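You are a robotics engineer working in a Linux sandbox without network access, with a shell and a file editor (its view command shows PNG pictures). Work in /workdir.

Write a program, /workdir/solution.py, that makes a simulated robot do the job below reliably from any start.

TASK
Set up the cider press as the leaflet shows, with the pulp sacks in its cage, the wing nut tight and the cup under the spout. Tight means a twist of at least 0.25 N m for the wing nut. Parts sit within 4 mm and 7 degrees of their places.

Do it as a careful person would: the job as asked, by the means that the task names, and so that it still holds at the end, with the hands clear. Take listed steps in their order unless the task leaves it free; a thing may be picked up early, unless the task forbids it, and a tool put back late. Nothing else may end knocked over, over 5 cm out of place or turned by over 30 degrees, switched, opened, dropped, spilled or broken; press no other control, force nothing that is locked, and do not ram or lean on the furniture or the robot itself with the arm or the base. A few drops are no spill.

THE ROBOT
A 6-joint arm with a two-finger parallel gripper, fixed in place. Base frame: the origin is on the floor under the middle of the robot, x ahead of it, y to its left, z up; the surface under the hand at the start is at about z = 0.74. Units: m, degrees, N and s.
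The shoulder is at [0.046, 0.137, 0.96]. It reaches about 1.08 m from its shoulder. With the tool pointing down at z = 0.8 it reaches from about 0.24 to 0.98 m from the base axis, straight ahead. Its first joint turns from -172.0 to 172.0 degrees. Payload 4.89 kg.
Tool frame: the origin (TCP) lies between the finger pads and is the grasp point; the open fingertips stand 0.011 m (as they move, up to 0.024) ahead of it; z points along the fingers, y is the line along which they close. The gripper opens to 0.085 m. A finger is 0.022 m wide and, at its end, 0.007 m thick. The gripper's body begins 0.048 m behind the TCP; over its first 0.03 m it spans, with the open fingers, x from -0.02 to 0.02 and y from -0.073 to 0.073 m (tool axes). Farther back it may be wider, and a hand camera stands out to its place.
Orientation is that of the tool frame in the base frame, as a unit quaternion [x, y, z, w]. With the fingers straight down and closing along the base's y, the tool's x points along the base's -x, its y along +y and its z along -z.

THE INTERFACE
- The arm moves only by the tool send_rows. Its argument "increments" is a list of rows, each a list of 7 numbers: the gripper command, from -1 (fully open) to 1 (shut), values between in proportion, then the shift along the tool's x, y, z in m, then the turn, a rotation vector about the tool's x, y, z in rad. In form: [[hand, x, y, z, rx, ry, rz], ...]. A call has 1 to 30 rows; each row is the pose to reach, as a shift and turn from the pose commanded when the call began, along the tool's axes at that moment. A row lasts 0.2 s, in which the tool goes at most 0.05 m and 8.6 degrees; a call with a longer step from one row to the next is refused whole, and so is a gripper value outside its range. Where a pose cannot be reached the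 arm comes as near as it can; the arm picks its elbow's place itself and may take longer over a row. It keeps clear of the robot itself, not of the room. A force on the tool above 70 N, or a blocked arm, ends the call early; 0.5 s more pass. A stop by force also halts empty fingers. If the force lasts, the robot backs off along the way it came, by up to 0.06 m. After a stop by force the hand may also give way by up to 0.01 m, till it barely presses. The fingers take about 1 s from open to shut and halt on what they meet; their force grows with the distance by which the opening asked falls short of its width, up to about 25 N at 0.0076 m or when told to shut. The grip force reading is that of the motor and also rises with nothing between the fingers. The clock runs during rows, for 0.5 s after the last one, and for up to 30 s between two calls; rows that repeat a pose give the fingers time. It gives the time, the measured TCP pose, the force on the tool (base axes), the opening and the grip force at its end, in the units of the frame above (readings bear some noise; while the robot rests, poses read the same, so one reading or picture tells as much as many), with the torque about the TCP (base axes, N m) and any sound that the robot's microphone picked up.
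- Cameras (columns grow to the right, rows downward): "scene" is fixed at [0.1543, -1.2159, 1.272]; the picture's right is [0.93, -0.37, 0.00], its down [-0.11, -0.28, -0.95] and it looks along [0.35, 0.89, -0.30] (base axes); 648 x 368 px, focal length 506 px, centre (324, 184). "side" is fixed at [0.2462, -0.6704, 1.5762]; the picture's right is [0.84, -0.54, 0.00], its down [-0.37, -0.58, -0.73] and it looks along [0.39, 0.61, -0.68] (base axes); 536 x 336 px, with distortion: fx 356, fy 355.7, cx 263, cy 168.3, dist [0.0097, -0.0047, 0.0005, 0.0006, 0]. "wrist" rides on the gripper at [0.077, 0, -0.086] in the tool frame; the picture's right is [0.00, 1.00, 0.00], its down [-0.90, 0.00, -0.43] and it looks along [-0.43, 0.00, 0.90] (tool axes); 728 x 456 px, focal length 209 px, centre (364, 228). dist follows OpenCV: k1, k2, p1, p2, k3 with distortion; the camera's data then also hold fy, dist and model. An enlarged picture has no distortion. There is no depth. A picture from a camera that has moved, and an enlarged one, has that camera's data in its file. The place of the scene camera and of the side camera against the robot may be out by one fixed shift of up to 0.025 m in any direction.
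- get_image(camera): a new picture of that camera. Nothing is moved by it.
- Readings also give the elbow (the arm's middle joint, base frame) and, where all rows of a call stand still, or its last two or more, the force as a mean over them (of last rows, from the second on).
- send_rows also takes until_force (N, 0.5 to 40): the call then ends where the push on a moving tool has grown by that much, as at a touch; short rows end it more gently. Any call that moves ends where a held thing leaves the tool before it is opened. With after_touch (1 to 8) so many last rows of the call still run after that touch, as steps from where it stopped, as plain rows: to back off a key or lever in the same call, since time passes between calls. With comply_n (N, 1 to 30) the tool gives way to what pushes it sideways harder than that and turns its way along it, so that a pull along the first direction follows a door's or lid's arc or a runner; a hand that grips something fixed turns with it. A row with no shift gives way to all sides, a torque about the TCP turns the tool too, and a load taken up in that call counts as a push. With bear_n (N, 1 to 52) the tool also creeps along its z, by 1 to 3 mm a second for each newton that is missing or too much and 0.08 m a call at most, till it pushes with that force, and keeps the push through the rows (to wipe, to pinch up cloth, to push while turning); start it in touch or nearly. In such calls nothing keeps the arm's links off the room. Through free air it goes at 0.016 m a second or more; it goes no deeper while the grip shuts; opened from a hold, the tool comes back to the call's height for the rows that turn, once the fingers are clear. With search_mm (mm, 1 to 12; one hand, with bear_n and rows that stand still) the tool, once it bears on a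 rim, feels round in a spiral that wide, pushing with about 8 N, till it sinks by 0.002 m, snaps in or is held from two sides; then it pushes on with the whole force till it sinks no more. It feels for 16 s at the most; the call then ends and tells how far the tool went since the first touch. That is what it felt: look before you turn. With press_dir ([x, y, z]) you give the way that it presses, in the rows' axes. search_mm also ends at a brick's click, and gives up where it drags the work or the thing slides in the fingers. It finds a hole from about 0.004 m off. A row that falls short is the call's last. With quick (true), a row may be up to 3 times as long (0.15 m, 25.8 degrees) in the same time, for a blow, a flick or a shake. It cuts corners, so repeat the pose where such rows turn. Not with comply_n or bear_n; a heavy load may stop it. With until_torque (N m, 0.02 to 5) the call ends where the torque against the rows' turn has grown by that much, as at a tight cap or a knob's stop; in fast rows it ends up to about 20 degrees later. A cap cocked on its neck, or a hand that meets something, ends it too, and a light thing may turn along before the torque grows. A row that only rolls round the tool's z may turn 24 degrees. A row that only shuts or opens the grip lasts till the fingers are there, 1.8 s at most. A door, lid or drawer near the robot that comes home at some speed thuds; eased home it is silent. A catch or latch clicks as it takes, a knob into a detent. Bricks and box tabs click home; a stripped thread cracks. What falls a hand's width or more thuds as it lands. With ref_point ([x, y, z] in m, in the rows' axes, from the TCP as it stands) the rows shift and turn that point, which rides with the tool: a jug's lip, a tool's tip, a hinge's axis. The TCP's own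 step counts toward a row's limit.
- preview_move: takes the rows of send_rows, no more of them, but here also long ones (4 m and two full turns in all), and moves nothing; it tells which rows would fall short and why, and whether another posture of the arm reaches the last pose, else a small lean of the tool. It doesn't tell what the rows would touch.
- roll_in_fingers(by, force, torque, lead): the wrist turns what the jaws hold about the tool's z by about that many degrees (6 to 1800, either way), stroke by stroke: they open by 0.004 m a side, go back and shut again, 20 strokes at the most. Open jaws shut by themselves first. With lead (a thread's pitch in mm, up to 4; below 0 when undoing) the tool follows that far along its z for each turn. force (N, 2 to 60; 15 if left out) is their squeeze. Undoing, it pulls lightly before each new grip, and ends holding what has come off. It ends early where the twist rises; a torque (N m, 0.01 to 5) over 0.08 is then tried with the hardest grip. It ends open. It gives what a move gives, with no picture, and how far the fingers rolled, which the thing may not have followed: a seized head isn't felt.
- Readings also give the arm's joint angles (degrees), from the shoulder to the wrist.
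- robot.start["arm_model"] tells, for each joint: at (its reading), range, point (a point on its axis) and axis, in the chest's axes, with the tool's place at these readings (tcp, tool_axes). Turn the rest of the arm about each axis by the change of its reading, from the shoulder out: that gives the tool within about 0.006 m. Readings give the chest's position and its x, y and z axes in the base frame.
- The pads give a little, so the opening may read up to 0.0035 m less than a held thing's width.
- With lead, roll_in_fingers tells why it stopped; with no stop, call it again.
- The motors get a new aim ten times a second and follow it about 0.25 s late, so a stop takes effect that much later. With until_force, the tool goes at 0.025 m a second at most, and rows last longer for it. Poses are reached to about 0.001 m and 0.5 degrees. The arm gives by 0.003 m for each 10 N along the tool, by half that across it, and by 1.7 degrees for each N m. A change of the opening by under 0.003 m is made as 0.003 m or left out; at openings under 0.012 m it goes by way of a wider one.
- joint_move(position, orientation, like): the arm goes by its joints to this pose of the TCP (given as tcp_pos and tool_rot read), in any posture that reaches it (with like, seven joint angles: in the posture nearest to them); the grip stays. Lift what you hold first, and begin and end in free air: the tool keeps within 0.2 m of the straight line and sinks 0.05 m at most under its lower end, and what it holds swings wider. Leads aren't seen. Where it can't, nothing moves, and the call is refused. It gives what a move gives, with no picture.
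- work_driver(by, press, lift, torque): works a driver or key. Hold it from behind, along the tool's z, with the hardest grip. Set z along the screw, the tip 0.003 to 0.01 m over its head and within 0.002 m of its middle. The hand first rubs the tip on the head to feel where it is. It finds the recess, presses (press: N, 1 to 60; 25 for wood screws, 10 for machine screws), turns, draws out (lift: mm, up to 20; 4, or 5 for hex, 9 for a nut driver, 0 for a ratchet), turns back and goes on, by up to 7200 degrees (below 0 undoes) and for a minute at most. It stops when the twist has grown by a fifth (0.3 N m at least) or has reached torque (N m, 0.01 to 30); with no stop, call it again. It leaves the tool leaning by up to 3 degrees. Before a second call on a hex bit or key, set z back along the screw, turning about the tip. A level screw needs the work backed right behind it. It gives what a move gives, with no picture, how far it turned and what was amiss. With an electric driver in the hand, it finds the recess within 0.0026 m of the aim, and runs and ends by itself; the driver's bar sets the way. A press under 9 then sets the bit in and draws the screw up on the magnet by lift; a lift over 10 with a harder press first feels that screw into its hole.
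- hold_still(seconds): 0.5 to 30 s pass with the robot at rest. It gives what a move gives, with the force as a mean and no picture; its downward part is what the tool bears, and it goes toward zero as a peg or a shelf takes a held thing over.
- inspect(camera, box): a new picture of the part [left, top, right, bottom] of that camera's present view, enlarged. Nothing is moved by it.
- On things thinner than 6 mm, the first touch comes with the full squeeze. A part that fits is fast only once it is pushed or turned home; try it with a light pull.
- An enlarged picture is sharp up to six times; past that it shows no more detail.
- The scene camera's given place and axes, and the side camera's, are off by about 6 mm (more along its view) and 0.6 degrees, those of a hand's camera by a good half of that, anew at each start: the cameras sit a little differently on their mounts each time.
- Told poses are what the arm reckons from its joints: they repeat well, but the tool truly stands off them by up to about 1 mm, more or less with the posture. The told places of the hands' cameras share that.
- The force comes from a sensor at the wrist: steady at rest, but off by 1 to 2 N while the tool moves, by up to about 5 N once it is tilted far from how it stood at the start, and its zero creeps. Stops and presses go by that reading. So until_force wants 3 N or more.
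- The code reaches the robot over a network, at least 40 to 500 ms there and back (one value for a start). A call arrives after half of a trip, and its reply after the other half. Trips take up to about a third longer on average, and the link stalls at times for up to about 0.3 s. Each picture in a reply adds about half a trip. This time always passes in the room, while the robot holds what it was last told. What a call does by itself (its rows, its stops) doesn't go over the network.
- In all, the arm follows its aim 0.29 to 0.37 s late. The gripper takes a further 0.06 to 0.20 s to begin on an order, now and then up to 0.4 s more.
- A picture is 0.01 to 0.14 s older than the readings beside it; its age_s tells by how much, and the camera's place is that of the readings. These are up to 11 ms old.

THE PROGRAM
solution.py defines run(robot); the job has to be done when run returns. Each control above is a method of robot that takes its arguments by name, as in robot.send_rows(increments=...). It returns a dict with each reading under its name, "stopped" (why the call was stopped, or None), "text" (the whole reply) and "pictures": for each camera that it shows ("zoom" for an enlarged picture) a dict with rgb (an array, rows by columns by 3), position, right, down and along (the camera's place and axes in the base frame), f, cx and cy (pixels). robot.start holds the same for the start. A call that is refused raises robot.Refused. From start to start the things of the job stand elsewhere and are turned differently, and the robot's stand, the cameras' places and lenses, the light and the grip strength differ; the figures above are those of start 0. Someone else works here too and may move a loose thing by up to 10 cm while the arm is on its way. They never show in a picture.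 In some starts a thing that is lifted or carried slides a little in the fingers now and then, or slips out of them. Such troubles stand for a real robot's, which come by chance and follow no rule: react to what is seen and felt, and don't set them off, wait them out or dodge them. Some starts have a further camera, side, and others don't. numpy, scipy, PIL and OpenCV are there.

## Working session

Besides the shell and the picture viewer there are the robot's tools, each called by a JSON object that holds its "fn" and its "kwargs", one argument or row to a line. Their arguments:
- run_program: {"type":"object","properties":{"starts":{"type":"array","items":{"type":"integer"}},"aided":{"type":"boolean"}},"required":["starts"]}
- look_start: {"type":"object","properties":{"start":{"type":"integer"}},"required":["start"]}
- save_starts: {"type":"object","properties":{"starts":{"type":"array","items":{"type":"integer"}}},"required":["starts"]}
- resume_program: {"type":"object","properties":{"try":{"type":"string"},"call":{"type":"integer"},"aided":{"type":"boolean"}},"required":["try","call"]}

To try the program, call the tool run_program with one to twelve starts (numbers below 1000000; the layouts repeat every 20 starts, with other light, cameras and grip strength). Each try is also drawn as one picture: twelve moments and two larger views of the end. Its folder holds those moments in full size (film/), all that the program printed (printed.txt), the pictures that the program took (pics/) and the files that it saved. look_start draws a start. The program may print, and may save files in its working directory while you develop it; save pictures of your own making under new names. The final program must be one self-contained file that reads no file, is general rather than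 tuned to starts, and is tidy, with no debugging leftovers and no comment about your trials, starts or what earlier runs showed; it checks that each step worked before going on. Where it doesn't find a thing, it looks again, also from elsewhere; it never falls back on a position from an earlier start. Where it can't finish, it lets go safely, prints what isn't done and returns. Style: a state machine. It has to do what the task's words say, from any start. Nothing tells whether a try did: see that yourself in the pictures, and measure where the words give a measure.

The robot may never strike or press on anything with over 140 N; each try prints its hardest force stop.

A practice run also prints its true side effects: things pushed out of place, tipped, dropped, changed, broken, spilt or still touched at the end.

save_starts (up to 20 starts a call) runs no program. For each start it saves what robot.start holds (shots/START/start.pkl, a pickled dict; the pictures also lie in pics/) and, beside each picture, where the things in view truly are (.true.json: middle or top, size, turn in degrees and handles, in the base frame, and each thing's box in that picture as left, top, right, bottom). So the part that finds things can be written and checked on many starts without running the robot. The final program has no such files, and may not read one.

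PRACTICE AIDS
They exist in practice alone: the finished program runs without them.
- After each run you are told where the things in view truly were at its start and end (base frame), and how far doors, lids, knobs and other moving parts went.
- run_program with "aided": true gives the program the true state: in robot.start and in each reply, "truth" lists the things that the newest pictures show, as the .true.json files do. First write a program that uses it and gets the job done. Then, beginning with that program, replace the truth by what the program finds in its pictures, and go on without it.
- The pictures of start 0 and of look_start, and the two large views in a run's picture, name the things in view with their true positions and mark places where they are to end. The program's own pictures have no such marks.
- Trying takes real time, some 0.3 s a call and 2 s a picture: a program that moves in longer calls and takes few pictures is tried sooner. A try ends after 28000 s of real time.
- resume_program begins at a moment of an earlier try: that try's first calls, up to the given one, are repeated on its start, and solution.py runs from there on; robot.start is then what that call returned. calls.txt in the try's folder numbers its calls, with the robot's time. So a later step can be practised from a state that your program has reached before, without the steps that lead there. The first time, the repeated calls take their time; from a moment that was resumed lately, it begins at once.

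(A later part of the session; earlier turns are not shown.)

```bash
cd /workdir && cat src/a_head.py src/e_arm.py src/z_main.py
```

```text
"""Sets up the cider press in the leaflet's order.

Every part has a small solid model. The hand camera finds the parts by matching the models' edges, a planner
chooses a grasp that is free and within reach both where the part lies and where it belongs, and a state machine
takes each part through find, grasp, carry, set down and check.
"""
import functools
import itertools

import cv2
import numpy as np
from numpy.lib.stride_tricks import sliding_window_view
from scipy.linalg import block_diag
from scipy.ndimage import maximum_filter
from scipy.spatial import ConvexHull
from scipy.spatial.transform import Rotation

MM = 0.001
X, Y, Z = np.eye(3)


# ---------------------------------------------------------------------------------------------------------------
# Poses: 4 x 4 matrices, in metres
# ---------------------------------------------------------------------------------------------------------------

def pose(position=(0, 0, 0), rotation=None):
    matrix = np.eye(4)
    matrix[:3, 3] = position
    if rotation is not None:
        matrix[:3, :3] = rotation
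    return matrix


def turn(axis, degrees):
    return pose(rotation=Rotation.from_rotvec(np.radians(degrees) * unit(axis)).as_matrix())


def shift(x=0.0, y=0.0, z=0.0):
    return pose((x, y, z))


def inverse(matrix):
    return pose(-matrix[:3, :3].T @ matrix[:3, 3], matrix[:3, :3].T)


def apply(matrix, points):
    return np.asarray(points) @ matrix[:3, :3].T + matrix[:3, 3]


def unit(vector):
    vector = np.asarray(vector, float)
    return vector / np.maximum(np.linalg.norm(vector, axis=-1, keepdims=True), 1e-12)


def rotation_vector(matrix):
    return Rotation.from_matrix(matrix[:3, :3]).as_rotvec()


def twisted(matrix, twist, about):
    """The pose shifted by twist[:3] and turned by twist[3:] about a point, all in the outer frame."""
    rotation = Rotation.from_rotvec(twist[3:]).as_matrix()
    return pose(about + twist[:3] - rotation @ about, rotation) @ matrix


def twist_between(a, b):
    return np.r_[b[:3, 3] - a[:3, 3], rotation_vector(b @ inverse(a))]


def angle_between(a, b):
    return np.degrees(np.arccos(np.clip(unit(a) @ unit(b), -1, 1)))


def tilt_of(matrix):
    return angle_between(matrix[:3, 2], Z)


def yaw_of(matrix):
    return np.degrees(np.arctan2(matrix[1, 0] - matrix[0, 1], matrix[0, 0] + matrix[1, 1]))


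def wrapped(degrees, period=360):
    return (degrees + period / 2) % period - period / 2


def gap_between(a, b):
    """Distance and angle from one pose to another."""
    return np.linalg.norm(a[:3, 3] - b[:3, 3]), np.degrees(np.linalg.norm(rotation_vector(inverse(a) @ b)))


# ---------------------------------------------------------------------------------------------------------------
# The arm
# ---------------------------------------------------------------------------------------------------------------

WIDEST = 0.085
TOOL_DOWN = turn(Y, 180)


class Kinematics:
    """Joint angles and link positions of the arm, in the posture that it starts in."""

    def __init__(self, start):
        model = start['arm_model']
        joints = [0, 1, 3, 4, 5, 6]
        points, axes = np.array(model['point'])[joints], np.array(model['axis'])[joints]
        self.base = np.array(start['chest position']) + points[0]
        self.upper, self.fore = (np.linalg.norm(np.cross(points[i + 1] - points[i], axes[1])) for i in (1, 2))
        self.link = np.linalg.norm(np.cross(points[4] - points[5], axes[5]))
        self.hand = np.linalg.norm(np.cross(model['tcp'] - points[4], axes[4]))
        self.offsets = (points[1:5] - points[0]) @ axes[1]
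        self.limits = np.array(model['range'])[joints] + (5, -5)
        self.limits[2, 0], self.limits[4] = 16, (22, 158)

    def _frames(self, position, direction):
        """The wrist's centre, the direction of the arm's plane, its normal, and the last link before the wrist."""
        wrist = position - self.hand * direction - self.base
        sine = np.clip(self.offsets[3] / max(np.hypot(*wrist[:2]), 1e-6), -1, 1)
        heading = np.arctan2(wrist[1], wrist[0]) - np.arcsin(sine)
        normal = np.array([-np.sin(heading), np.cos(heading), 0])
        return wrist, heading, normal, unit(np.cross(direction, normal))

    def solve(self, tool):
        """The six joint angles at a pose of the tool, or None where it is out of reach."""
        wrist, heading, normal, link = self._frames(tool[:3, 3], tool[:3, 2])
        outward = np.cross(normal, Z)
        out, up = (wrist - self.link * link) @ outward, (wrist - self.link * link)[2]
        cosine = (out ** 2 + up ** 2 - self.upper ** 2 - self.fore ** 2) / (2 * self.upper * self.fore)
        if abs(cosine) >= 1:
            return None
        elbow = np.arccos(cosine)
        shoulder = np.arctan2(out, up) - np.arctan2(self.fore * np.sin(elbow), self.upper + self.fore * cosine)
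        angles = np.degrees([heading, shoulder, elbow, shoulder + elbow + np.arctan2(link[2], link @ outward),
                             np.arccos(np.clip(tool[:3, 2] @ normal, -1, 1)),
                             np.arctan2(link @ tool[:3, 1], -link @ tool[:3, 0])])
        return angles if np.all((angles > self.limits[:, 0]) & (angles < self.limits[:, 1])) else None

    def roll(self, tool):
        link = self._frames(tool[:3, 3], tool[:3, 2])[3]
        return np.degrees(np.arctan2(link @ tool[:3, 1], -link @ tool[:3, 0]))

    def rolled(self, position, direction, roll):
        """The tool's pose with its last joint at the given angle."""
        link = self._frames(position, direction)[3]
        return pose(position, np.column_stack([-link, np.cross(link, direction), direction])) @ turn(Z, roll)

    def spheres(self, tool, angles):
        """Centres of balls of 55 mm radius that cover the forearm and the wrist."""
        wrist, _, normal, link = self._frames(tool[:3, 3], tool[:3, 2])
        lean = np.radians(angles[1])
        elbow = self.upper * (np.cross(normal, Z) * np.sin(lean) + Z * np.cos(lean)) + self.offsets[1] * normal
        bend = wrist - self.link * link
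        end = bend + (self.offsets[2] - self.offsets[3]) * normal
        return self.base + np.vstack([np.linspace(elbow, end, 12), np.linspace(end - 0.02 * normal, bend, 4),
                                      np.linspace(bend - 0.02 * link, wrist + 0.02 * link, 5),
                                      [wrist - 0.02 * tool[:3, 2], wrist + 0.03 * tool[:3, 2]]])

    def between(self, start, end, step=0.04, angle=7.0):
        """Poses along a straight line, with the last joint turning the way that its range allows."""
        rolls = self.roll(start), self.roll(end)
        swing = angle_between(start[:3, 2], end[:3, 2])
        count = int(max(gap_between(start, end)[0] / step, (swing + abs(rolls[1] - rolls[0])) / angle))
        return [self.rolled(start[:3, 3] + share * (end[:3, 3] - start[:3, 3]),
                            unit(start[:3, 2] + share * (end[:3, 2] - start[:3, 2])),
                            rolls[0] + share * (rolls[1] - rolls[0]))
                for share in np.linspace(0, 1, count + 2)[1:]]


def straight(start, end, step=0.04, angle=7.0):
    """Poses along the shortest way from one pose to another."""
    distance, swing = gap_between(start, end)
    count = int(max(distance / step, swing / angle)) + 1
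    return [twisted(start, twist_between(start, end) * (index + 1) / count, start[:3, 3]) for index in range(count)]


class Arm:
    """Sends poses of the tool as rows. It keeps the latest readings and the pose last commanded, its aim."""

    def __init__(self, robot):
        self.robot = robot
        self.kinematics = Kinematics(robot.start)
        self.asked_opening = WIDEST
        self.mount = CAMERA_MOUNT
        self.read(robot.start)

    def read(self, reply, aim=None):
        self.tool = pose(reply['tcp_pos'], Rotation.from_quat(reply['tool_rot']).as_matrix())
        self.opening, self.force = reply['finger_gap'], np.array(reply['force'])
        self.torque = np.array(reply['wrist_torque'])
        if aim is None or reply['stopped'] or max(np.divide(gap_between(aim, self.tool), (3 * MM, 1.5))) > 1:
            self.aim = self.tool
        else:
            self.aim = twisted(aim, 0.3 * twist_between(aim, self.tool), aim[:3, 3])
        return reply['stopped']

    def rows(self, path):
        """The poses as rows, with turns that run on past half a circle instead of starting again from the other side."""
        command, rows, last = float(np.clip(1 - 2 * self.asked_opening / WIDEST, -1, 1)), [], np.zeros(3)
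        for step in inverse(self.aim) @ np.array(path):
            short = rotation_vector(step)
            last = min(short, short - 2 * np.pi * unit(short), key=lambda way: np.linalg.norm(way - last))
            rows.append([command] + np.r_[step[:3, 3], last].tolist())
        return rows

    def send(self, path, **options):
        return self.read(self.robot.send_rows(increments=self.rows(path), **options), path[-1])

    def reaches(self, path):
        """Whether the robot itself finds the poses within its reach."""
        path = path[::-1][::1 + len(path) // 30][::-1]
        return 'every row is in reach' in self.robot.preview_move(increments=self.rows(path))['text']

    def follow(self, path, **options):
        """Runs through the poses and tells why the arm stopped early, if it did."""
        while path:
            path = [tool for a, b in zip([self.aim] + path, path) for tool in straight(a, b, 0.048, 8.3)]
            count = next((index for index, tool in enumerate(path) if gap_between(self.aim, tool)[1] > 165), 30)
            count = min(count, 30)
            if stopped := self.send(path[:count], **options):
                return stopped
            path = path[count:]
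        return None

    def set_opening(self, opening):
        self.asked_opening = opening
        self.send([self.aim])

    def wait(self, seconds=0.5):
        self.read(self.robot.hold_still(seconds=seconds), self.aim)

    def picture(self, points=None):
        """A picture of the hand camera, enlarged round the points."""
        whole = self.robot.start['pictures']['wrist']
        size = np.array(whole['rgb'].shape[1::-1])
        if points is not None:
            local = apply(inverse(self.tool @ self.mount), points)
            pixels = whole['f'] * local[:, :2] / np.maximum(local[:, 2:], 0.01) + (whole['cx'], whole['cy'])
            pixels = np.clip(pixels, 0, size)
            span = size * max(np.max(np.ptp(pixels, axis=0) / size), 1 / 6)
            if span[0] < 0.9 * size[0]:
                corner = np.clip((pixels.min(0) + pixels.max(0) - span) / 2, 0, size - span)
                reply = self.robot.inspect(camera='wrist', box=np.r_[corner, corner + span].round().tolist())
                return View(reply['pictures']['zoom'], self.opening, self.mount)
        return View(self.robot.get_image(camera='wrist')['pictures']['wrist'], self.opening, self.mount)


def viewpoints(target, distance, lean, bearing, yaw):
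    """Poses of the tool, best first, for looking at a target along a line that leans toward a bearing."""
    sight = turn(Z, bearing) @ turn(Y, -lean) @ turn(Z, yaw - bearing) @ TOOL_DOWN
    outward = np.cross(target, Z)
    for scale, (extra, pitch) in itertools.product((1, 0.85, 0.7), ((0, 6), (10, 0), (20, 0))):
        tool = turn(outward, extra) @ sight @ turn(Y, pitch)
        eye = target - scale * distance * sight[:3, 2]
        yield shift(*(eye - tool[:3, :3] @ CAMERA_MOUNT[:3, 3])) @ tool


# ---------------------------------------------------------------------------------------------------------------
# The job
# ---------------------------------------------------------------------------------------------------------------

FAINT, CLEAR = 0.14, 0.18
TIGHT = 0.42
HALVES = ('low half', 'high half')
JOSTLED = {'low half': HALVES, 'high half': HALVES, 'pin': HALVES, 'sack': ('sack',) + HALVES,
           'plank': ('plank',) + HALVES, 'block': ('block',)}
MOST_TROUBLES, MOST_CORRECTIONS, MOST_STROKES = 12, 6, 24


class Trouble(Exception):
    """Something that keeps a state from going on."""


def surroundings(thing, margin=25 * MM):
    return np.vstack([thing.corners + offset for offset in margin * np.vstack([np.eye(3), -np.eye(3)])])


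class Job:
    """A state machine: each state is a method that returns the next one."""

    def __init__(self, robot):
        self.robot, self.arm = robot, Arm(robot)
        self.steps = leaflet()
        self.world = self.planner = None
        self.step = self.steps[0]
        self.errand = self.part = self.grasp = self.origin = self.goal = self.load = None
        self.views, self.banned = [], []
        self.strokes = 0
        self.nut_tight = False

    def run(self):
        state = self.find_stand
        while state:
            state = self.attempt(state)

    def attempt(self, state):
        """Runs a state and gives the next. Trouble leads to recovery, and too much of it in one step to the end."""
        try:
            following = state()
        except (Trouble, self.robot.Refused) as trouble:
            print(f'{self.step.name}: {trouble}')
            self.step.troubles += 1
            following = {self.find_stand: self.find_stand, self.give_up: self.report}.get(state, self.recover)
        if self.step.troubles >= MOST_TROUBLES and following not in (None, self.report):
            return self.give_up
        return following

    # Moving

    def feel(self, path, **options):
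        """Moves, and tells whether a touch ended the move."""
        stopped = self.arm.follow(path, **options)
        if self.load and (self.arm.opening < self.grasp.width / 2 or 'left the tool' in (stopped or '')):
            place = self.arm.tool @ inverse(self.grasp.tool)
            below = self.origin, self.errand.landing(self.world, self.goal), shift(z=self.world.table - place[2, 3]) @ place
            self.part.place = next(spot for spot in below if np.hypot(*(spot - place)[:2, 3]) < 0.03)
            self.load = None
            raise Trouble('the part has slipped out of the fingers')
        if not stopped and 'bear_n' not in options and gap_between(self.arm.tool, path[-1])[0] > 8 * MM:
            raise Trouble('a pose is out of reach')
        return bool(stopped)

    def follow(self, path, **options):
        if self.feel(path, **options):
            raise Trouble('the hand has met something')

    def go(self, tool):
        """Goes up, across and down to a pose; the way down among the things is felt. Tells whether there is a way."""
        legs = self.planner.route(self.arm.aim, tool, self.arm.opening, self.load)
        if legs is None or not self.arm.reaches(sum(legs, [])):
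            return False
        clear = self.planner.raised(tool, self.arm.opening, self.planner.safe_height(tool), self.load)
        for leg, options in ((legs[0], {}), (legs[1], {}), ([clear], {}), ([tool], {'until_force': 6})):
            if max(np.divide(gap_between(self.arm.tool, leg[-1]), (2 * MM, 1))) > 1:
< truncated lines 332-527 >
...renew(sweeps)
        return self.next_step

    def search(self):
        """Looks for a part round the place where it was last known, and then on the whole table."""
        if self.part in self.world.things:
            self.world.things.remove(self.part)
        known = len(self.world.loose())
        patch = box((-0.2, 0.2), (-0.18, 0.18), (0,)) + np.r_[self.part.middle[:2], self.world.table]
        self.renew([Sweep(self.look_over(patch), patch, self.world.table)])
        self.step.troubles += 1
        return self.next_step if len(self.world.loose()) > known else self.survey

    def next_step(self):
        done = {thing.step for thing in self.world.things}
        if self.world.of_kind('nut') and not self.world.loose('nut') and not self.nut_tight:
            return self.tighten
        waiting = [step for step in self.steps if step not in done]
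        if not waiting:
            return self.withdraw
        self.step = self.errand = waiting[0]
        parts = self.world.loose(self.step.kind)
        if not parts:
            self.step.troubles += 1
            return self.survey
        self.part = min(parts, key=lambda part: (self.step.miss(self.world, part) > 25, part.tries,
                                                 round(tilt_of(part.place) / 45)))
        return self.locate

    def locate(self):
        """Looks closely at the part, which is gone, or still to be moved, or down at its seat."""
        part, step, world = self.part, self.step, self.world
        self.arm.asked_opening, self.banned = WIDEST, []
        expected_down = self.errand is step and step.is_down(world, part)
        self.views = self.look_closely([part] + self.neighbours() * int(expected_down))
        if not self.confirm(part, self.views, FAINT if expected_down else CLEAR, reaches=(8, 4, 2, 1)):
            part.tries += 1
            return self.locate if expected_down and part.tries < 3 else self.search
        if part.kind == 'sack' and tilt_of(part.place) > 45:
            part.place = right_way_up(self.views, part.place)
        return self.check if self.errand is step and step.is_down(world, part) else self.plan

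    def neighbours(self):
        """The seated parts that setting this one down may have shifted."""
        return [thing for thing in self.world.of_kind(*JOSTLED.get(self.part.kind, ())) if thing.step]

    def check(self):
        """Accepts a part that sits well in its seat. One that does not is set right, and so are its neighbours."""
        part, step = self.part, self.step
        if self.wants_correction(part, step):
            if part.kind == 'sack':
                return self.nudge
            if self.planner.transfer(part, step):
                return self.plan
        for other in self.neighbours():
            if self.wants_correction(other, other.step):
                other.step = None
        part.step = step
        return self.next_step

    # States: moving a part

    def plan(self):
        """Chooses a grasp. A part that none can seat is set down afresh, or a neighbour makes room for it."""
        part, world = self.part, self.world
        choice = self.planner.transfer(part, self.errand, self.banned)
        if choice is None and self.errand is self.step:
            self.errand = Parking(world, part)
            choice = self.planner.transfer(part, self.errand, self.banned)
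        if choice:
            self.grasp, self.goal = choice
            return self.take
        part.tries += 1
        if part.kind == 'sleeve' and tilt_of(part.place) > 45:
            part.place = twisted(part.place, np.r_[0, 0, 0, 0, 0, np.pi], part.middle)
        if part.tries > 1:
            for other in sorted(world.loose(), key=lambda other: np.linalg.norm(other.middle - part.middle))[1:4]:
                if self.planner.transfer(other, errand := Parking(world, other)):
                    self.part, self.errand = other, errand
                    self.step.troubles += 1
                    return self.locate
        raise Trouble('there is no free grasp')

    def take(self):
        arm, part = self.arm, self.part
        arm.asked_opening = self.grasp.opening(SPARE_TO_TAKE)
        tool = part.place @ self.grasp.tool
        if not self.go(shift(z=part.corners[:, 2].max() + 0.05 - tool[2, 3]) @ tool):
            self.banned.append(self.grasp)
            return self.plan
        view, before = arm.picture(surroundings(part)), part.place
        still_there = self.confirm(part, [view], FAINT, prior=stiffness((5, 5, 0.7), (1, 1, 5), before[:3, :3]))
        if not still_there or np.linalg.norm(part.middle - apply(before, part.shape.middle)) > 4 * MM:
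            raise Trouble('the part has been moved')
        part.place = before
        is_down = self.errand is self.step and self.step.is_down(self.world, part)
        if not is_down:
            self.confirm(part, self.views + [view], FAINT, reaches=(3, 1.5))
        tool = part.place @ self.grasp.tool
        self.follow([shift(z=arm.aim[2, 3] - 0.015 - tool[2, 3]) @ tool])
        self.follow(straight(arm.aim, tool, 3 * MM), until_force=5)
        arm.set_opening(0)
        if abs(arm.opening - self.grasp.width) > 6 * MM:
            raise Trouble('the fingers have not closed on the part')
        self.load, self.origin = (part, self.grasp), part.place
        if is_down:
            self.goal = min(self.step.seats(self.world), key=lambda seat: gap_between(seat, part.place)[1])
            return self.slide
        if not self.rise() or not self.measure_hold():
            self.let_go()
            raise Trouble('the part does not come up as it should')
        return self.carry

    def entry(self):
        """The tool's pose over the goal where the part is still well clear of everything."""
        place = shift(*self.errand.aside * self.world.stand.place[:3, 0]) @ self.goal
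        height = 0.2
        while height > 0.025 and self.world.clearance(self.part.shape, shift(z=height - 0.004) @ place,
                                                      [self.part]) > 10 * MM:
            height -= 0.004
        return shift(z=height) @ place @ self.grasp.tool

    def choose_goal(self):
        """Takes the goal nearest to the one planned that is still free for the part as it is held now."""
        goals = self.errand.goals(self.planner, self.grasp)
        for goal in sorted(goals, key=lambda goal: np.dot(gap_between(goal, self.goal), (1000, 1))):
            tool = goal @ self.grasp.tool
            if self.planner.stop_cost(tool, self.part, self.grasp, self.errand.spare, least=0.1 * MM) < np.inf:
                self.goal = goal
                return
        raise Trouble('the hand has no room to set the part down')

    def carry(self):
        self.choose_goal()
        if not self.go(self.entry()):
            raise Trouble('there is no free way')
        if not self.measure_hold() and self.errand is self.step:
            raise Trouble('the part sits oddly in the fingers')
        if self.errand is self.step and not self.stand_in_place():
            raise Trouble('the stand has been moved')
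        return self.set_down

    def set_down(self):
        self.choose_goal()
        entry = self.entry()
        if max(np.divide(gap_between(self.arm.tool, entry), (30 * MM, 14))) > 1:
            self.step.troubles += 1
            return self.carry
        self.follow([entry], until_force=6)
        self.ease_in(shift(*self.errand.aside * self.world.stand.place[:3, 0]) @ self.goal @ self.grasp.tool)
        return self.slide if self.errand.aside else self.release

    def slide(self):
        """Moves a part that stands close to its goal onto it, barely lifted."""
        tool, lifted = self.goal @ self.grasp.tool, shift(z=1.5 * MM) @ self.arm.aim
        over = shift(z=lifted[2, 3] - tool[2, 3]) @ tool
        self.feel([lifted], until_force=8)
        self.feel(straight(lifted, over, 1.5 * MM, 1), until_force=4)
        self.lower(shift(z=-4 * MM) @ self.arm.aim)
        return self.release

    def release(self):
        arm, errand = self.arm, self.errand
        self.part.place, self.load = errand.landing(self.world, self.goal), None
        arm.set_opening(self.grasp.opening(errand.spare))
        arm.follow(errand.retreat(arm.aim))
        self.follow([shift(z=0.03) @ arm.aim], until_force=8)
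        return self.locate if errand is self.step else self.next_step

    def nudge(self):
        """Works a sack to its seat with the shut fingers pressed on its top.

        A straight pull across the sack would only tip it, so the fingers sway along it, less and less, as they go.
        """
        arm, sack, seat = self.arm, self.part, self.step.seats(self.world)[0]
        offset, yaw = self.step.error(self.world, sack)
        arm.asked_opening = 0
        touch = shift(43 * MM, 0, sack.shape.bounds[1, 2] + fingertip_reach(0))
        tools = [sack.place @ touch @ turn(Z, flip) @ TOOL_DOWN for flip in (0, 180)]
        tool = min(tools, key=self.planner.reach_cost)
        if not self.go(shift(z=0.035) @ tool):
            raise Trouble('there is no free way')
        if self.lower(shift(z=-5 * MM) @ tool) > 10 * MM:
            raise Trouble('the hand has met something')
        arm.send([arm.aim] * 8, bear_n=10)
        drag = -offset[:2] - (np.clip(offset[0], -1.2 * MM, 1.2 * MM), 0)
        start, correction = arm.aim, np.r_[seat[:3, :2] @ drag, 0, 0, -1.3 * np.radians(yaw)]
        shares = np.linspace(0, 1, 60)
        sways = np.interp(shares, (0, 0.6, 1), (5 * MM, 5 * MM, 0)) * np.sin(12 * np.pi * shares)
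        self.feel([shift(*sway * seat[:3, 1]) @ twisted(start, min(1, 2.5 * share) * correction, start[:3, 3])
                   for share, sway in zip(shares, sways)], bear_n=10)
        self.follow([shift(z=height) @ arm.aim for height in (4 * MM, 0.035)])
        return self.locate

    # States: the nut

    def tighten(self):
        """One stroke: takes the nut's hub between its wings and turns it as far as the wrist goes, or till it bears."""
        arm, kinematics, nut = self.arm, self.arm.kinematics, self.world.of_kind('nut')[0]
        self.strokes += 1
        if self.strokes > MOST_STROKES:
            return self.give_up
        grip = shift(z=5 * MM + fingertip_reach(31.6 * MM)) @ turn(Z, 90) @ TOOL_DOWN

        def start():
            level = shift(*nut.place[:3, 3]) @ turn(Z, yaw_of(nut.place)) @ grip
            return kinematics.rolled(level[:3, 3], -Z, wrapped(kinematics.roll(level) + 65, 180) - 65)

        arm.asked_opening, hover = 46 * MM, shift(z=36 * MM) @ start()
        if gap_between(arm.aim, hover)[0] < 10 * MM:
            self.follow(kinematics.between(arm.aim, hover))
        elif not self.go(hover):
            raise Trouble('there is no free way')
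        view = arm.picture(surroundings(nut, 10 * MM))
        place, score = max((recognition([view], 'nut', nut.place @ turn(Z, lag), self.world.bodies(nut),
                                        prior=stiffness((0.3, 0.3, 0.7), (0.3, 0.3, 10))) for lag in (0, 15, 30, -15)),
                           key=lambda match: match[1])
        if score < FAINT:
            raise Trouble('the nut is not as it was left')
        nut.place = place
        tool = start()
        self.follow(kinematics.between(arm.aim, shift(z=34 * MM) @ tool))
        self.follow(straight(arm.aim, tool, 4 * MM), until_force=5)
        idle = arm.torque[2]
        arm.set_opening(0)
        if abs(arm.opening - 31 * MM) > 5 * MM:
            raise Trouble('the fingers have not closed on the nut')
        tool, room = shift(*(arm.tool - tool)[:2, 3]) @ tool, 160 - kinematics.roll(tool)
        path = [shift(z=-NUT_PITCH * angle / 360) @ tool @ turn(Z, angle) for angle in np.arange(5, room, 5)]
        if self.feel(path, until_torque=0.12, until_force=12):
            self.nut_tight = self.draw_up(idle)
        turned = kinematics.roll(arm.tool) - kinematics.roll(tool)
        nut.place = (shift(*arm.tool[:2, 3], nut.place[2, 3] - NUT_PITCH * turned / 360)
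                     @ turn(Z, yaw_of(nut.place) - turned))
        arm.set_opening(46 * MM)
        self.follow([shift(z=36 * MM) @ arm.aim])
        return self.next_step

    def draw_up(self, idle):
        """Turns on in small steps, and tells whether the twist has come to what is wanted."""
        arm, twists = self.arm, [0.0]
        while arm.kinematics.roll(arm.aim) < 168 and len(twists) < 45 and np.linalg.norm(arm.force) < 15:
            self.feel([arm.aim @ turn(Z, 3 if twists[-1] < TIGHT else 0)] * 4)
            twists.append(arm.torque[2] - idle)
            if np.mean(twists[-3:]) >= TIGHT:
                return True
        return False

    # States: trouble, and the end

    def recover(self):
        """Backs out upward. A part still held is put aside; then the stand is looked at again."""
        if self.load and self.rise():
            self.errand, self.goal = Parking(self.world, self.part), self.origin
            return self.carry
        self.let_go()
        return self.recheck_stand if self.rise() else self.report

    def recheck_stand(self):
        stand = self.world.stand
        self.arm.asked_opening = WIDEST
        views = self.looks(surroundings(stand, 0), 0.35, ((30, 70), (30, -70), (35, 0), (10, 0)), 2)
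        level = stiffness((10, 10, 0.3), (0.05, 0.05, 10))
        place, support = fit(views, stand.shape, stand.place, self.world.bodies(stand), prior=level)
        if support < 0.15:
            place = spot_stand(views, box((-0.15, 0.15), (-0.15, 0.15), (0,)) + stand.middle, self.world.table)
            if place is None:
                raise Trouble('the stand is not to be seen')
            place, _ = fit(views, stand.shape, place, prior=level)
        if max(np.divide(gap_between(place, stand.place), (2 * MM, 1))) > 1:
            self.world.move_stand(place)
        return self.next_step

    def withdraw(self):
        self.arm.asked_opening = WIDEST
        self.follow([self.planner.raised(self.arm.aim, WIDEST, self.world.table + 0.3)])
        return self.report

    def give_up(self):
        """Sets down whatever is held and lifts the hand clear."""
        if self.world:
            self.let_go()
            self.rise()
        return self.report

    def report(self):
        seated = {thing.step: thing for thing in self.world.things} if self.world else {}
        undone = [f'the {step.name} is not in place' for step in self.steps
                  if step not in seated or step.kind != 'nut' and step.miss(self.world, seated[step]) > 1]
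        if not self.nut_tight:
            undone.append('the wing nut is not tight')
        elif self.world.of_kind('nut')[0].place[2, 3] > self.world.table + NUT_SEAT + 4 * MM:
            undone.append('the wing nut binds above its seat')
        print('Not done: ' + '; '.join(undone) if undone else 'The press is set up.')


def run(robot):
    Job(robot).run()
```

```bash
cd /workdir && sed -n 75,285p src/z_main.py
```

```text
        if legs is None or not self.arm.reaches(sum(legs, [])):
            return False
        clear = self.planner.raised(tool, self.arm.opening, self.planner.safe_height(tool), self.load)
        for leg, options in ((legs[0], {}), (legs[1], {}), ([clear], {}), ([tool], {'until_force': 6})):
            if max(np.divide(gap_between(self.arm.tool, leg[-1]), (2 * MM, 1))) > 1:
                self.follow(leg, **options)
        return True

    def rise(self):
        """Feels straight up till it is clear of the things. If something holds it back, it returns and tells so."""
        start = self.arm.aim
        top = self.planner.raised(start, self.arm.opening, self.planner.safe_height(start), self.load)
        if top[2, 3] > start[2, 3] + MM and self.feel(straight(start, top, 5 * MM), until_force=12):
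            self.feel(straight(self.arm.aim, start, 3 * MM), until_force=12)
            return False
        return True

    def lower(self, tool):
        """Feels straight down to a pose, slowly at first and at last, and tells how far above it the tool stops."""
        start, height = self.arm.aim, self.arm.aim[2, 3] - tool[2, 3]
        path = []
        while height > 0:
            gentle = height < 24 * MM or len(path) < 14
            height = max(0.0, height - (1.2 if gentle else 5) * MM)
            path.append(shift(z=height) @ tool)
        self.feel(path or [start], until_force=4)
        return self.arm.tool[2, 3] - tool[2, 3]

    def ease_in(self, tool):
        """Lowers the part to its goal, and where it catches on an edge, feels round for the way on."""
        errand, centre, lowest = self.errand, np.zeros(3), np.inf
        ring = list(arc(1.3 * MM, 0, 0, 300, 6)) + list(arc(2.6 * MM, 0, 20, 340, 9))
        offsets = [centre]
        while offsets:
            offset = centre + offsets.pop(0)
            target = shift(*offset - errand.overrun * Z) @ tool
            self.feel([shift(z=self.arm.aim[2, 3] - target[2, 3]) @ target], until_force=8)
            height = self.lower(target) - errand.overrun
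            if height < errand.slack:
                return
            if height < lowest - 3 * MM:
                centre, lowest, offsets = offset, height, list(ring)
            elif height < 10 * MM and len(offsets) < len(ring) - 4 and errand.overrun:
                return
            self.feel([shift(z=2.5 * MM) @ self.arm.aim])
        raise Trouble('the part catches on its way down')

    def let_go(self):
        """Opens the fingers a little, after lowering what they hold onto whatever is below it."""
        arm = self.arm
        if self.load:
            self.lower(shift(z=self.world.table - arm.aim[2, 3]) @ arm.aim)
            self.part.place, self.load = arm.tool @ inverse(self.grasp.tool), None
        if arm.asked_opening == 0:
            arm.set_opening(min(arm.opening + 6 * MM, WIDEST))

    # Looking

    def look(self, points, distance, lean, bearing, yaw=0):
        """A picture of the points from the best free viewpoint of this kind, or None."""
        for tool in viewpoints((points.min(0) + points.max(0)) / 2, distance, lean, bearing, yaw):
            if self.planner.free(tool, self.arm.opening, None, 30 * MM) and self.go(tool):
                return self.arm.picture(points)
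        return None

    def looks(self, points, distance, angles, count):
        """Pictures from the first so many of the viewpoints that can be reached."""
        views = list(itertools.islice(filter(None, (self.look(points, distance, *kind) for kind in angles)), count))
        if len(views) < 2:
            raise Trouble('there is no free viewpoint')
        return views

    def look_closely(self, things):
        thing = things[0]
        side = (1 if self.arm.tool[1, 3] < thing.middle[1] else -1) * (-1) ** thing.tries
        angles = [(24, 65 * side), (24, -65 * side), (30, 0), (15, 120 * side), (15, -120 * side), (0, 0)]
        return self.looks(np.vstack([surroundings(each) for each in things]), 0.27, angles, 2 + (thing.tries > 0))

    def look_over(self, patch):
        swing = 25 * wrapped(self.step.troubles, 3)
        angles = [(18, 80 + swing, -90), (25, swing, -90), (18, swing - 80, -90), (10, 180, -90), (20, 45), (20, -45)]
        return self.looks(patch + 0.02 * Z, 0.9 * np.ptp(patch, axis=0).max(), angles, 3)

    def confirm(self, thing, views, least=CLEAR, **options):
        """Fits a thing anew where it is thought to be, and tells whether it is there."""
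        place, score = recognition(views, thing.kind, thing.place, self.world.bodies(thing), **options)
        if score >= least:
            thing.place = place
        return score >= least

    def settle(self, thing, step):
        """Measures a part that stands at its seat more finely, with its height and its tilt taken as known."""
        height = step.seats(self.world)[0][2, 3]
        level = shift(*thing.middle[:2], height) @ resting(thing.kind, turn(Z, yaw_of(thing.place)))
        place, score = recognition(self.views, thing.kind, level, self.world.bodies(thing), reaches=(4, 2, 1),
                                   prior=stiffness((5, 5, 0.2), (0.1, 0.1, 5)))
        if score >= FAINT:
            thing.place = place

    def wants_correction(self, thing, step):
        """Whether a part that is down is too far from its seat. A pin that is down is held by the cage's eyes."""
        self.settle(thing, step)
        allowed = 1 if thing.kind == 'pin' else 0.7 if thing.corrections else 0.6
        if step.miss(self.world, thing) <= allowed:
            return False
        thing.corrections += 1
        return thing.corrections <= MOST_CORRECTIONS

    def renew(self, sweeps):
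        """Forgets the loose parts that are no longer where they were, and looks for all that are missing."""
        world = self.world
        for sweep, thing in itertools.product(sweeps, world.loose()):
            if thing in world.things and sweep.covers(thing.middle) and not self.confirm(thing, sweep.views, FAINT):
                world.things.remove(thing)
        for kind in SYMMETRY:
            kinds = ('holder', 'pin') if kind == 'housed pin' else (kind,)
            wanted = max(1, sum(step.kind == kinds[-1] for step in self.steps))
            while max(len(world.of_kind(each)) for each in kinds) < wanted:
                score, place = best_match(kind, sweeps, world)
                if score < FAINT:
                    break
                world.things += [Thing(each, place) for each in kinds]

    def holds(self):
        """Two fits of the part in the fingers, each a grasp and a score: close to the grasp known, and anywhere."""
        part = self.part
        part.place = self.arm.tool @ inverse(self.grasp.tool)
        view = self.arm.picture(surroundings(part, 10 * MM))
        expected, axes = view.tool @ inverse(self.grasp.tool), view.tool[:3, :3]
        fits = (recognition([view], part.kind, expected, (), 0.2, reaches=reaches, prior=stiffness(shifts, turns, axes))
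                for reaches, shifts, turns in (((3, 2, 1), (0.8, 0.5, 0.8), (2, 1.5, 3)),
                                               ((10, 6, 3, 2, 1), (8, 0.7, 8), (2, 10, 4))))
        return [(Grasp(inverse(place) @ view.tool, self.grasp.width), score) for place, score in fits]

    def measure_hold(self):
        """Finds how the part sits in the fingers, and tells whether it could be made out.

        That it has slid is believed only where a second picture, with another background, shows the same.
        """
        (grasp, score), (slid, better) = self.holds()
        if better > 1.3 * score or score < FAINT:
            self.follow([shift(z=0.025) @ self.arm.aim], until_force=8)
            (close, again), (slid_too, better_too) = self.holds()
            if better + better_too > 1.3 * (score + again) and gap_between(slid.tool, slid_too.tool)[0] < 2.5 * MM:
                grasp, score = slid_too, max(better, better_too)
            elif again > score:
                grasp, score = close, again
        if score >= FAINT:
            self.grasp, self.load = grasp, (self.part, grasp)
        return score >= FAINT

    def stand_in_place(self):
        stand = self.world.stand
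        view, others = self.arm.picture(surroundings(stand, 0)), self.world.bodies(stand)
        (_, support), (place, better) = (fit([view], stand.shape, stand.place, others, reaches=(reach, 3, 1.5),
                                             prior=stiffness((doubt, doubt, 0.3), (0.1, 0.1, doubt)))
                                         for reach, doubt in ((3, 0.3), (8, 8)))
        return support > 0.1 and (better < 1.3 * support or gap_between(place, stand.place)[0] < 6 * MM)

    # States: finding things

    def find_stand(self):
        """Finds the stand, and with it the camera's true seat on the hand."""
        arm, table = self.arm, 0.74
        self.world, arm.mount = None, CAMERA_MOUNT
        self.follow([shift(z=max(0.0, 1.2 - arm.tool[2, 3])) @ arm.tool])
        for x, y in np.roll([(0.68, 0.07), (0.62, -0.15), (0.62, 0.3)], -self.step.troubles, axis=0):
            self.follow(arm.kinematics.between(arm.tool, shift(x, y, 1.22) @ TOOL_DOWN))
            stand = spot_stand([arm.picture()], box((0.4, 1), (y - 0.45, y + 0.45), (table,)), table)
            if stand is not None:
                break
        else:
            raise Trouble('the stand is not to be seen')
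        self.planner = Planner(World(stand), arm.kinematics)
        points = apply(stand, box((-0.17, 0.11), (-0.11, 0.11), (0, 0.25)))
        views = self.looks(points, 0.35, ((35, 80, 90), (38, 0, 0), (30, -70, -90), (20, 40, 0), (20, -40, 0)), 3)
        trusts = [0.05] * len(views)
        stand, arm.mount, _ = calibrate(views, trusts, SHAPES['stand'], stand)
        for roll in (-135, -45, 45, 135):
            if self.go(arm.kinematics.rolled(apply(stand, (0, 0, SPINDLE_TIP + 0.04)), -Z, roll)):
                views.append(arm.picture(points))
                trusts.append(0.4)
        stand, arm.mount, support = calibrate(views, trusts, SHAPES['stand'], stand)
        if support < 0.15:
            raise Trouble('the stand does not match its model')
        self.world = World(stand)
        self.planner = Planner(self.world, arm.kinematics)
        return self.survey

    def survey(self):
        """Looks over the mats on both sides of the stand."""
        world, sweeps = self.world, []
        for side, behind in ((-1, 'leaflet'), (1, 'cloth')):
            middle = world.stand.place @ shift(-0.02, 0.29 * side)
            patch = apply(middle, box((-0.33, 0.23), (-0.22, 0.22), (0,)))
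            sweeps.append(Sweep(self.look_over(patch), patch, world.table))
            if not world.of_kind(behind):
                mat, _ = fit(sweeps[-1].views, SHAPES['mat'], middle, reaches=(25, 12, 5, 2),
                             prior=stiffness((30, 30, 0.01), (0.05, 0.05, 5)))
                world.things += [Thing('mat', mat), Thing(behind, mat)]
        self.renew(sweeps)
        return self.next_step

    def search(self):
        """Looks for a part round the place where it was last known, and then on the whole table."""
        if self.part in self.world.things:
            self.world.things.remove(self.part)
        known = len(self.world.loose())
        patch = box((-0.2, 0.2), (-0.18, 0.18), (0,)) + np.r_[self.part.middle[:2], self.world.table]
        self.renew([Sweep(self.look_over(patch), patch, self.world.table)])
        self.step.troubles += 1
```

```bash
cd /workdir && cat src/h_steps.py src/g_plan.py
```

```text
# ---------------------------------------------------------------------------------------------------------------
# Errands: the leaflet's steps, and putting a part aside
# ---------------------------------------------------------------------------------------------------------------

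class Errand:
    """Where a part is to be let go, and how.

    aside: how far from the goal, along the stand's x, it comes down before it is moved in.
    overrun: how far past the goal the hand may feel for it. slack: how far short of the goal a touch may come.
    spare: by how much the fingers open.
    """

    aside, overrun, slack, spare = 0.0, 4 * MM, 3.5 * MM, 6 * MM

    def goals(self, planner, grasp):
        raise NotImplementedError

    def landing(self, world, goal):
        """Where the part should be once it is let go."""
        return goal

    def retreat(self, tool):
        """The way that the opened hand has to go before it may rise."""
        return []


class Step(Errand):
    """A part and its seat in the stand's frame. It sits equally well in so many turns about its own axis."""

    def __init__(self, name, kind, position, yaw=0, turns=1, aside=0):
        self.name, self.kind, self.turns, self.aside = name, kind, turns, aside * MM
        self.seat = shift(*np.multiply(position, MM)) @ turn(Z, yaw)
        self.troubles = 0

    def seats(self, world):
        return [world.stand.place @ self.seat @ turn(Z, 360 * index / self.turns) for index in range(self.turns)]

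    def goals(self, planner, grasp):
        return self.seats(planner.world)

    def error(self, world, part):
        """How far the part's middle is shifted from its seat, in the seat's axes, and how far the part is turned."""
        place = inverse(self.seats(world)[0]) @ part.place
        yaw = 0 if self.kind in ROUND else wrapped(yaw_of(place), 360 / self.turns)
        return apply(place, part.shape.middle) - part.shape.middle, yaw

    def miss(self, world, part):
        """How far a part is from the seat, as a share of what is allowed."""
        offset, yaw = self.error(world, part)
        return max(np.linalg.norm(offset) / (4 * MM), np.hypot(yaw, tilt_of(part.place)) / 7)

    def is_down(self, world, part):
        """Whether the part stands on what is to bear it, at its seat or close by."""
        offset, yaw = self.error(world, part)
        return np.hypot(*offset[:2]) < 15 * MM and abs(offset[2]) < 3.5 * MM and abs(yaw) < 25 and tilt_of(part.place) < 6


class CageStep(Step):
    """A cage half has to bring its eyes to the places of the pins as well."""

    def miss(self, world, part):
        strays = apply(part.place, EYES) - apply(self.seats(world)[0], EYES)
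        return max(super().miss(world, part), np.linalg.norm(strays, axis=1).max() / (4 * MM))


class PinStep(Step):
    """A pin goes where the cage's upper eye really is."""

    slack = 9 * MM

    def seats(self, world):
        seats = super().seats(world)
        eyes = apply(world.of_kind('high half')[0].place, EYES)
        offset = min(eyes - seats[0][:3, 3], key=np.linalg.norm)
        return [shift(*offset[:2]) @ seat for seat in seats]


class SackStep(Step):
    """The fingers do not fit into the cage beside a sack, so it is let go with them just over the rim.

    The spindle leaves only an off-centre pinch. The sack's far end sinks as the grip fades, so that end starts high
    and the fingers open wide.
    """

    overrun, slack, spare = 0.0, 2 * MM, 30 * MM

    def goals(self, planner, grasp):
        side, middle = np.sign(grasp.tool[1, 3]), SHAPES['sack'].middle
        goal = (self.seats(planner.world)[0] @ shift(2 * MM, -side * MM) @ shift(*middle) @ turn(X, -10 * side)
                @ shift(*-middle))
        lowest = apply(goal @ grasp.tool, hand_shape(grasp.width).corners)[:, 2].min()
        return [shift(z=planner.world.table + CAGE_TOP + 2.5 * MM - lowest) @ goal]

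    def landing(self, world, goal):
        return self.seats(world)[0]


class Parking(Errand):
    """Sets a part upright on a free spot, a pin into a holder.

    A fallen sack can only be held by its base and its top. It is set down tilted over the far edge of its base, as
    little as the lower finger allows. As the barely opened fingers draw back, the upper one tips it onto its base.
    """

    FLATTEST_HAND = 63.5
    slack = 15 * MM

    def __init__(self, world, part):
        self.kind, self.spots = part.kind, world.free_spots(part)[:4]
        if part.kind == 'sack':
            self.spare = 3.5 * MM
        if part.kind == 'pin':
            others = [pin.middle for pin in world.of_kind('pin') if pin is not part]
            self.spots = [holder.place[:3, 3] for holder in world.of_kind('holder')
                          if all(np.linalg.norm(holder.middle - other) > 0.04 for other in others)]

    def goals(self, planner, grasp):
        direction = grasp.tool[:3, 2]
        tilt = max(0.0, lean_of(grasp.tool) - self.FLATTEST_HAND)
        tipping = self.kind == 'sack' and abs(direction[0]) > 0.99
        if tilt > 3 and not tipping:
            return []
        rest = resting(self.kind, turn(Y * np.sign(direction[0]) if tipping else np.cross(Z, direction), tilt))
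        goals = [shift(*spot) @ turn(Z, yaw) @ rest for spot in self.spots for yaw in range(0, 360, 30)]
        return [goal for goal in goals
                if not tipping or planner.free(self.retreat(goal @ grasp.tool)[-1], grasp.width, None, MM)]

    def landing(self, world, goal):
        shape = SHAPES[self.kind]
        middle = apply(goal, shape.middle)[:2] - 0.04 * goal[:2, 2]
        return shift(*middle, apply(goal, shape.corners)[:, 2].min()) @ resting(self.kind, turn(Z, yaw_of(goal)))

    def retreat(self, tool):
        if abs(tool[2, 1]) < 0.5:
            return []
        return [shift(*-length * MM * unit(tool[:3, 2] * (1, 1, 0))) @ tool for length in (5, 12, 20, 28, 36, 48, 65)]


EYES = np.array([(0, -86.8, 90), (0, 86.8, 90)]) * MM
ROUND = ('sleeve', 'pin', 'plate', 'nut', 'cup')
NUT_SEAT, NUT_PITCH = 230 * MM, 2 * MM


def leaflet():
    return [Step('drain disc', 'disc', (0, 0, 90), turns=12),
            Step('spindle sleeve', 'sleeve', (0, 0, 114), turns=12),
            CageStep('low-eyed cage half', 'low half', (0, 0, 90), aside=3),
            CageStep('high-eyed cage half', 'high half', (0, 0, 90), 180, aside=-2),
            PinStep('left cage pin', 'pin', (0, 86.8, 112), turns=12),
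            PinStep('right cage pin', 'pin', (0, -86.8, 112), turns=12),
            SackStep('far pulp sack', 'sack', (0, 0, 98)),
            SackStep('near pulp sack', 'sack', (0, 0, 98), 180),
            Step('far plank', 'plank', (0, 0, 168)),
            Step('near plank', 'plank', (0, 0, 168), 180),
            Step('left block', 'block', (0, 26.4, 182), turns=2),
            Step('right block', 'block', (0, -26.4, 182), turns=2),
            Step('thrust plate', 'plate', (0, 0, 208), turns=12),
            Step('wing nut', 'nut', (0, 0, 240), turns=12),
            Step('cup', 'cup', (-129.4, 0, 17), turns=12, aside=-25)]


# ---------------------------------------------------------------------------------------------------------------
# Choosing grasps and ways
# ---------------------------------------------------------------------------------------------------------------

def round_pinches(width, floor, cost=0.0):
    return [((0, 0, floor), yaw, width, cost) for yaw in range(0, 180, 15)]


def slat_pinches():
    """Deep on any slat, or on the middle ones as shallow as the sacks and the planks in the cage demand."""
    depths = [(76, 0, angle) for angle in range(-80, 81, 20)]
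    depths += [(floor, cost, angle) for floor, cost in ((82, 3), (95, 4)) for angle in (-20, 0, 20)]
    return [(apply(turn(Z, angle), (69.8, 0, floor)), angle, 7.6, cost + (angle / 35) ** 2)
            for floor, cost, angle in depths]


# Where each part may be pinched, in its own frame: the fingertips' lowest point, the yaw of the line along which
# they close, the width there and a cost.
PINCHES = {
    'disc': round_pinches(27.6, 9.5),
    'sleeve': round_pinches(21.8, 66),
    'low half': slat_pinches(),
    'high half': slat_pinches(),
    'pin': round_pinches(13.4, 73),
    'sack': [((37.6, y, 48), 0, 43.8, (abs(y) - 19) / 2) for y in (-24, -19, 19, 24)],
    'plank': [((42.2, 0, 16), 90, 13.6, 0)],
    'block': [((x, 0, 17.5), 90, 25.6, 0) for x in (-20, 20)],
    'plate': round_pinches(31.2, 8.5),
    'nut': [((0, 0, 5), 0, 31.6, 0)],
    'cup': round_pinches(50.5, 26),
}
# The same for parts that have fallen over, in the frame of each of their fallen attitudes.
FALLEN_PINCHES = {
    'sack': [[((-35, 0, 45.5), 0, 70, 0)], [((35, 0, -30.5), 0, 70, 0)]],
    'sleeve': [[((72, 0, -7.5), 90, 21.8, 0)]],
    'pin': [[((80, 0, -1), 90, 13.4, 0)]],
    'cup': [[((34, 0, -8), 90, 49.5, 0)]],
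}
SPARE_TO_TAKE = 14 * MM
STEEPEST = 75


class Grasp:
    """The tool's pose in a part's frame, and the part's width between the pads."""

    def __init__(self, tool, width, cost=0.0):
        self.tool, self.width, self.cost = tool, width, cost

    def opening(self, spare):
        return min(self.width + spare, WIDEST)


@functools.cache
def grasps_of(kind):
    """Each pinch with the hand leaning by various angles, as far as the part itself leaves room."""
    grasps = []
    for attitude, pinches in zip([pose()] + FALLEN.get(kind, []), [PINCHES[kind]] + FALLEN_PINCHES.get(kind, [])):
        for (floor, yaw, width, cost), lean, flip in itertools.product(pinches, range(-80, 81, 10), (90, -90)):
            rise = 6 * np.cos(np.radians(lean)) + 11 * abs(np.sin(np.radians(lean)))
            tool = (inverse(attitude) @ shift(*(np.add(floor, (0, 0, rise)) * MM)) @ turn(Z, yaw + flip)
                    @ turn(Y, lean) @ TOOL_DOWN @ shift(z=6 * MM - fingertip_reach(width * MM)))
            points = apply(inverse(tool), SHAPES[kind].cloud)
            if all(hand_shape(opening).distance(points).min() > 0.8 * MM
                   for opening in ((width + 4) * MM, min(width * MM + SPARE_TO_TAKE, WIDEST))):
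                grasps.append(Grasp(tool, width * MM, cost))
    return grasps


def lean_of(tool):
    return angle_between(tool[:3, 2], -Z)


class Planner:
    """Judges poses of the hand against the world, and finds free ways between them."""

    OVER_PARTS = 0.135

    def __init__(self, world, kinematics):
        self.world, self.kinematics = world, kinematics

    def raised(self, tool, opening, height, load=None):
        """The pose straight above in which neither the hand nor its load, a (thing, grasp), is lower than a height."""
        lowest = apply(tool, hand_shape(opening).corners)[:, 2].min()
        if load:
            lowest = min(lowest, apply(tool @ inverse(load[1].tool), load[0].shape.corners)[:, 2].min())
        return shift(z=max(0.0, height - lowest)) @ tool

    def safe_height(self, tool):
        """How high the hand and its load have to rise from here before they go across."""
        near_stand = np.hypot(*(tool[:2, 3] - self.world.stand.place[:2, 3])) < 0.11
        return self.world.table + (SPINDLE_TIP + 20 * MM if near_stand else self.OVER_PARTS)

    def reach_cost(self, tool):
        """What a pose costs the arm; without end where it is out of reach or a link comes near something."""
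        angles = self.kinematics.solve(tool)
        if angles is None or self.world.arm_clearance(self.kinematics.spheres(tool, angles)) < 10 * MM:
            return np.inf
        return (20 / angles[2]) ** 4 + (angles[5] / 170) ** 6

    def stop_cost(self, tool, thing, grasp, spare, limit=np.inf, least=1.0 * MM):
        """What it costs to take or leave a part here, coming and going straight from above."""
        cost = (lean_of(tool) / 35) ** 2
        hand = hand_shape(grasp.opening(spare))
        if cost >= limit or lean_of(tool) > STEEPEST or (cost := cost + self.reach_cost(tool)) >= limit:
            return np.inf
        room = min(self.world.clearance(hand_shape(grasp.opening(gap)), tool, [thing])
                   for gap in np.linspace(0, spare, 2 + int(spare / 0.02)))
        if room < least or (cost := cost + 12 * MM / room) >= limit or self.world.overhung(hand, tool, [thing]):
            return np.inf
        return cost + self.reach_cost(self.raised(tool, grasp.width, self.safe_height(tool), (thing, grasp)))

    def best_goal(self, thing, grasp, goals, spare, start, limit, known):
        """The cheapest of the goals for a part that is held with this grasp, and its cost."""
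        best, roll = None, self.kinematics.roll(start)
        for goal in goals:
            tool = goal @ grasp.tool
            key = (tool.round(4) + 0.0).tobytes()
            if key not in known:
                known[key] = self.stop_cost(tool, thing, grasp, spare)
            cost = known[key] + abs(self.kinematics.roll(tool) - roll) / 400
            if cost < limit:
                best, limit = goal, cost
        return best, limit

    def transfer(self, thing, errand, banned=()):
        """The cheapest grasp that is free both where the part lies and at a goal of the errand, with that goal."""
        picks = []
        for grasp in grasps_of(thing.kind):
            tool = thing.place @ grasp.tool
            if grasp not in banned and abs(tool[2, 1]) < 0.45 and lean_of(tool) < STEEPEST:
                goals = errand.goals(self, grasp)
                least_lean = min((lean_of(goal @ grasp.tool) for goal in goals), default=180)
                if least_lean < STEEPEST:
                    picks.append((grasp.cost + (lean_of(tool) / 35) ** 2 + (least_lean / 35) ** 2, grasp, tool, goals))
        best, limit, first_bound, known = None, np.inf, 0, {}
        for bound, grasp, tool, goals in sorted(picks, key=lambda pick: pick[0]):
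            if bound + 1.2 >= limit or best and bound > first_bound + 1.5:
                break
            cost = grasp.cost + self.stop_cost(tool, thing, grasp, SPARE_TO_TAKE, limit - grasp.cost - 0.6, 2 * MM)
            if cost < limit:
                goal, rest = self.best_goal(thing, grasp, goals, errand.spare, tool, limit - cost, known)
                if goal is not None:
                    first_bound = first_bound if best else bound
                    best, limit = (grasp, goal), cost + rest
        return best

    def free(self, tool, opening, load, margin=12 * MM):
        ignored = [load[0]] if load else []
        return (self.reach_cost(tool) < np.inf
                and self.world.clearance(hand_shape(opening), tool, ignored, margin) >= margin
                and (not load or self.world.clearance(load[0].shape, tool @ inverse(load[1].tool), ignored, margin)
                     >= margin))

    def crossings(self, start, end, load):
        """Ways across: with a load kept as level as it is, else by the shortest swing of the wrist."""
        if load:
            yaw = yaw_of(end @ inverse(start))
            for angle in (yaw, yaw - np.copysign(360, yaw)):
                upright = pose(end[:3, 3], (turn(Z, -angle) @ end)[:3, :3])
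                count = int(max(gap_between(start, upright)[0] / 0.04, (abs(angle) + gap_between(start, upright)[1]) / 7))
                twist = twist_between(start, upright)
                path = [twisted(start, share * twist, start[:3, 3]) for share in np.linspace(0, 1, count + 2)[1:]]
                path = [twisted(tool, np.r_[0, 0, 0, 0, 0, np.radians(angle) * (index + 1) / len(path)], tool[:3, 3])
                        for index, tool in enumerate(path)]
                if np.all(abs(np.diff([self.kinematics.roll(tool) for tool in [start] + path])) < 90):
                    yield path
        yield self.kinematics.between(start, end)

    def route(self, start, end, opening, load=None):
        """A free way that goes up, across and down, or None."""
        for extra_start, extra_end in sorted(itertools.product((0, 0.05, 0.1, 0.16), repeat=2), key=sum):
            first = self.raised(start, opening, self.safe_height(start) + extra_start, load)
            last = self.raised(end, opening, self.safe_height(end) + extra_end, load)
            if self.reach_cost(first) + self.reach_cost(last) < np.inf:
                for path in self.crossings(first, last, load):
                    if all(self.free(tool, opening, load) for tool in path):
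                        return [straight(start, first), path, straight(last, end)]
        return None
```

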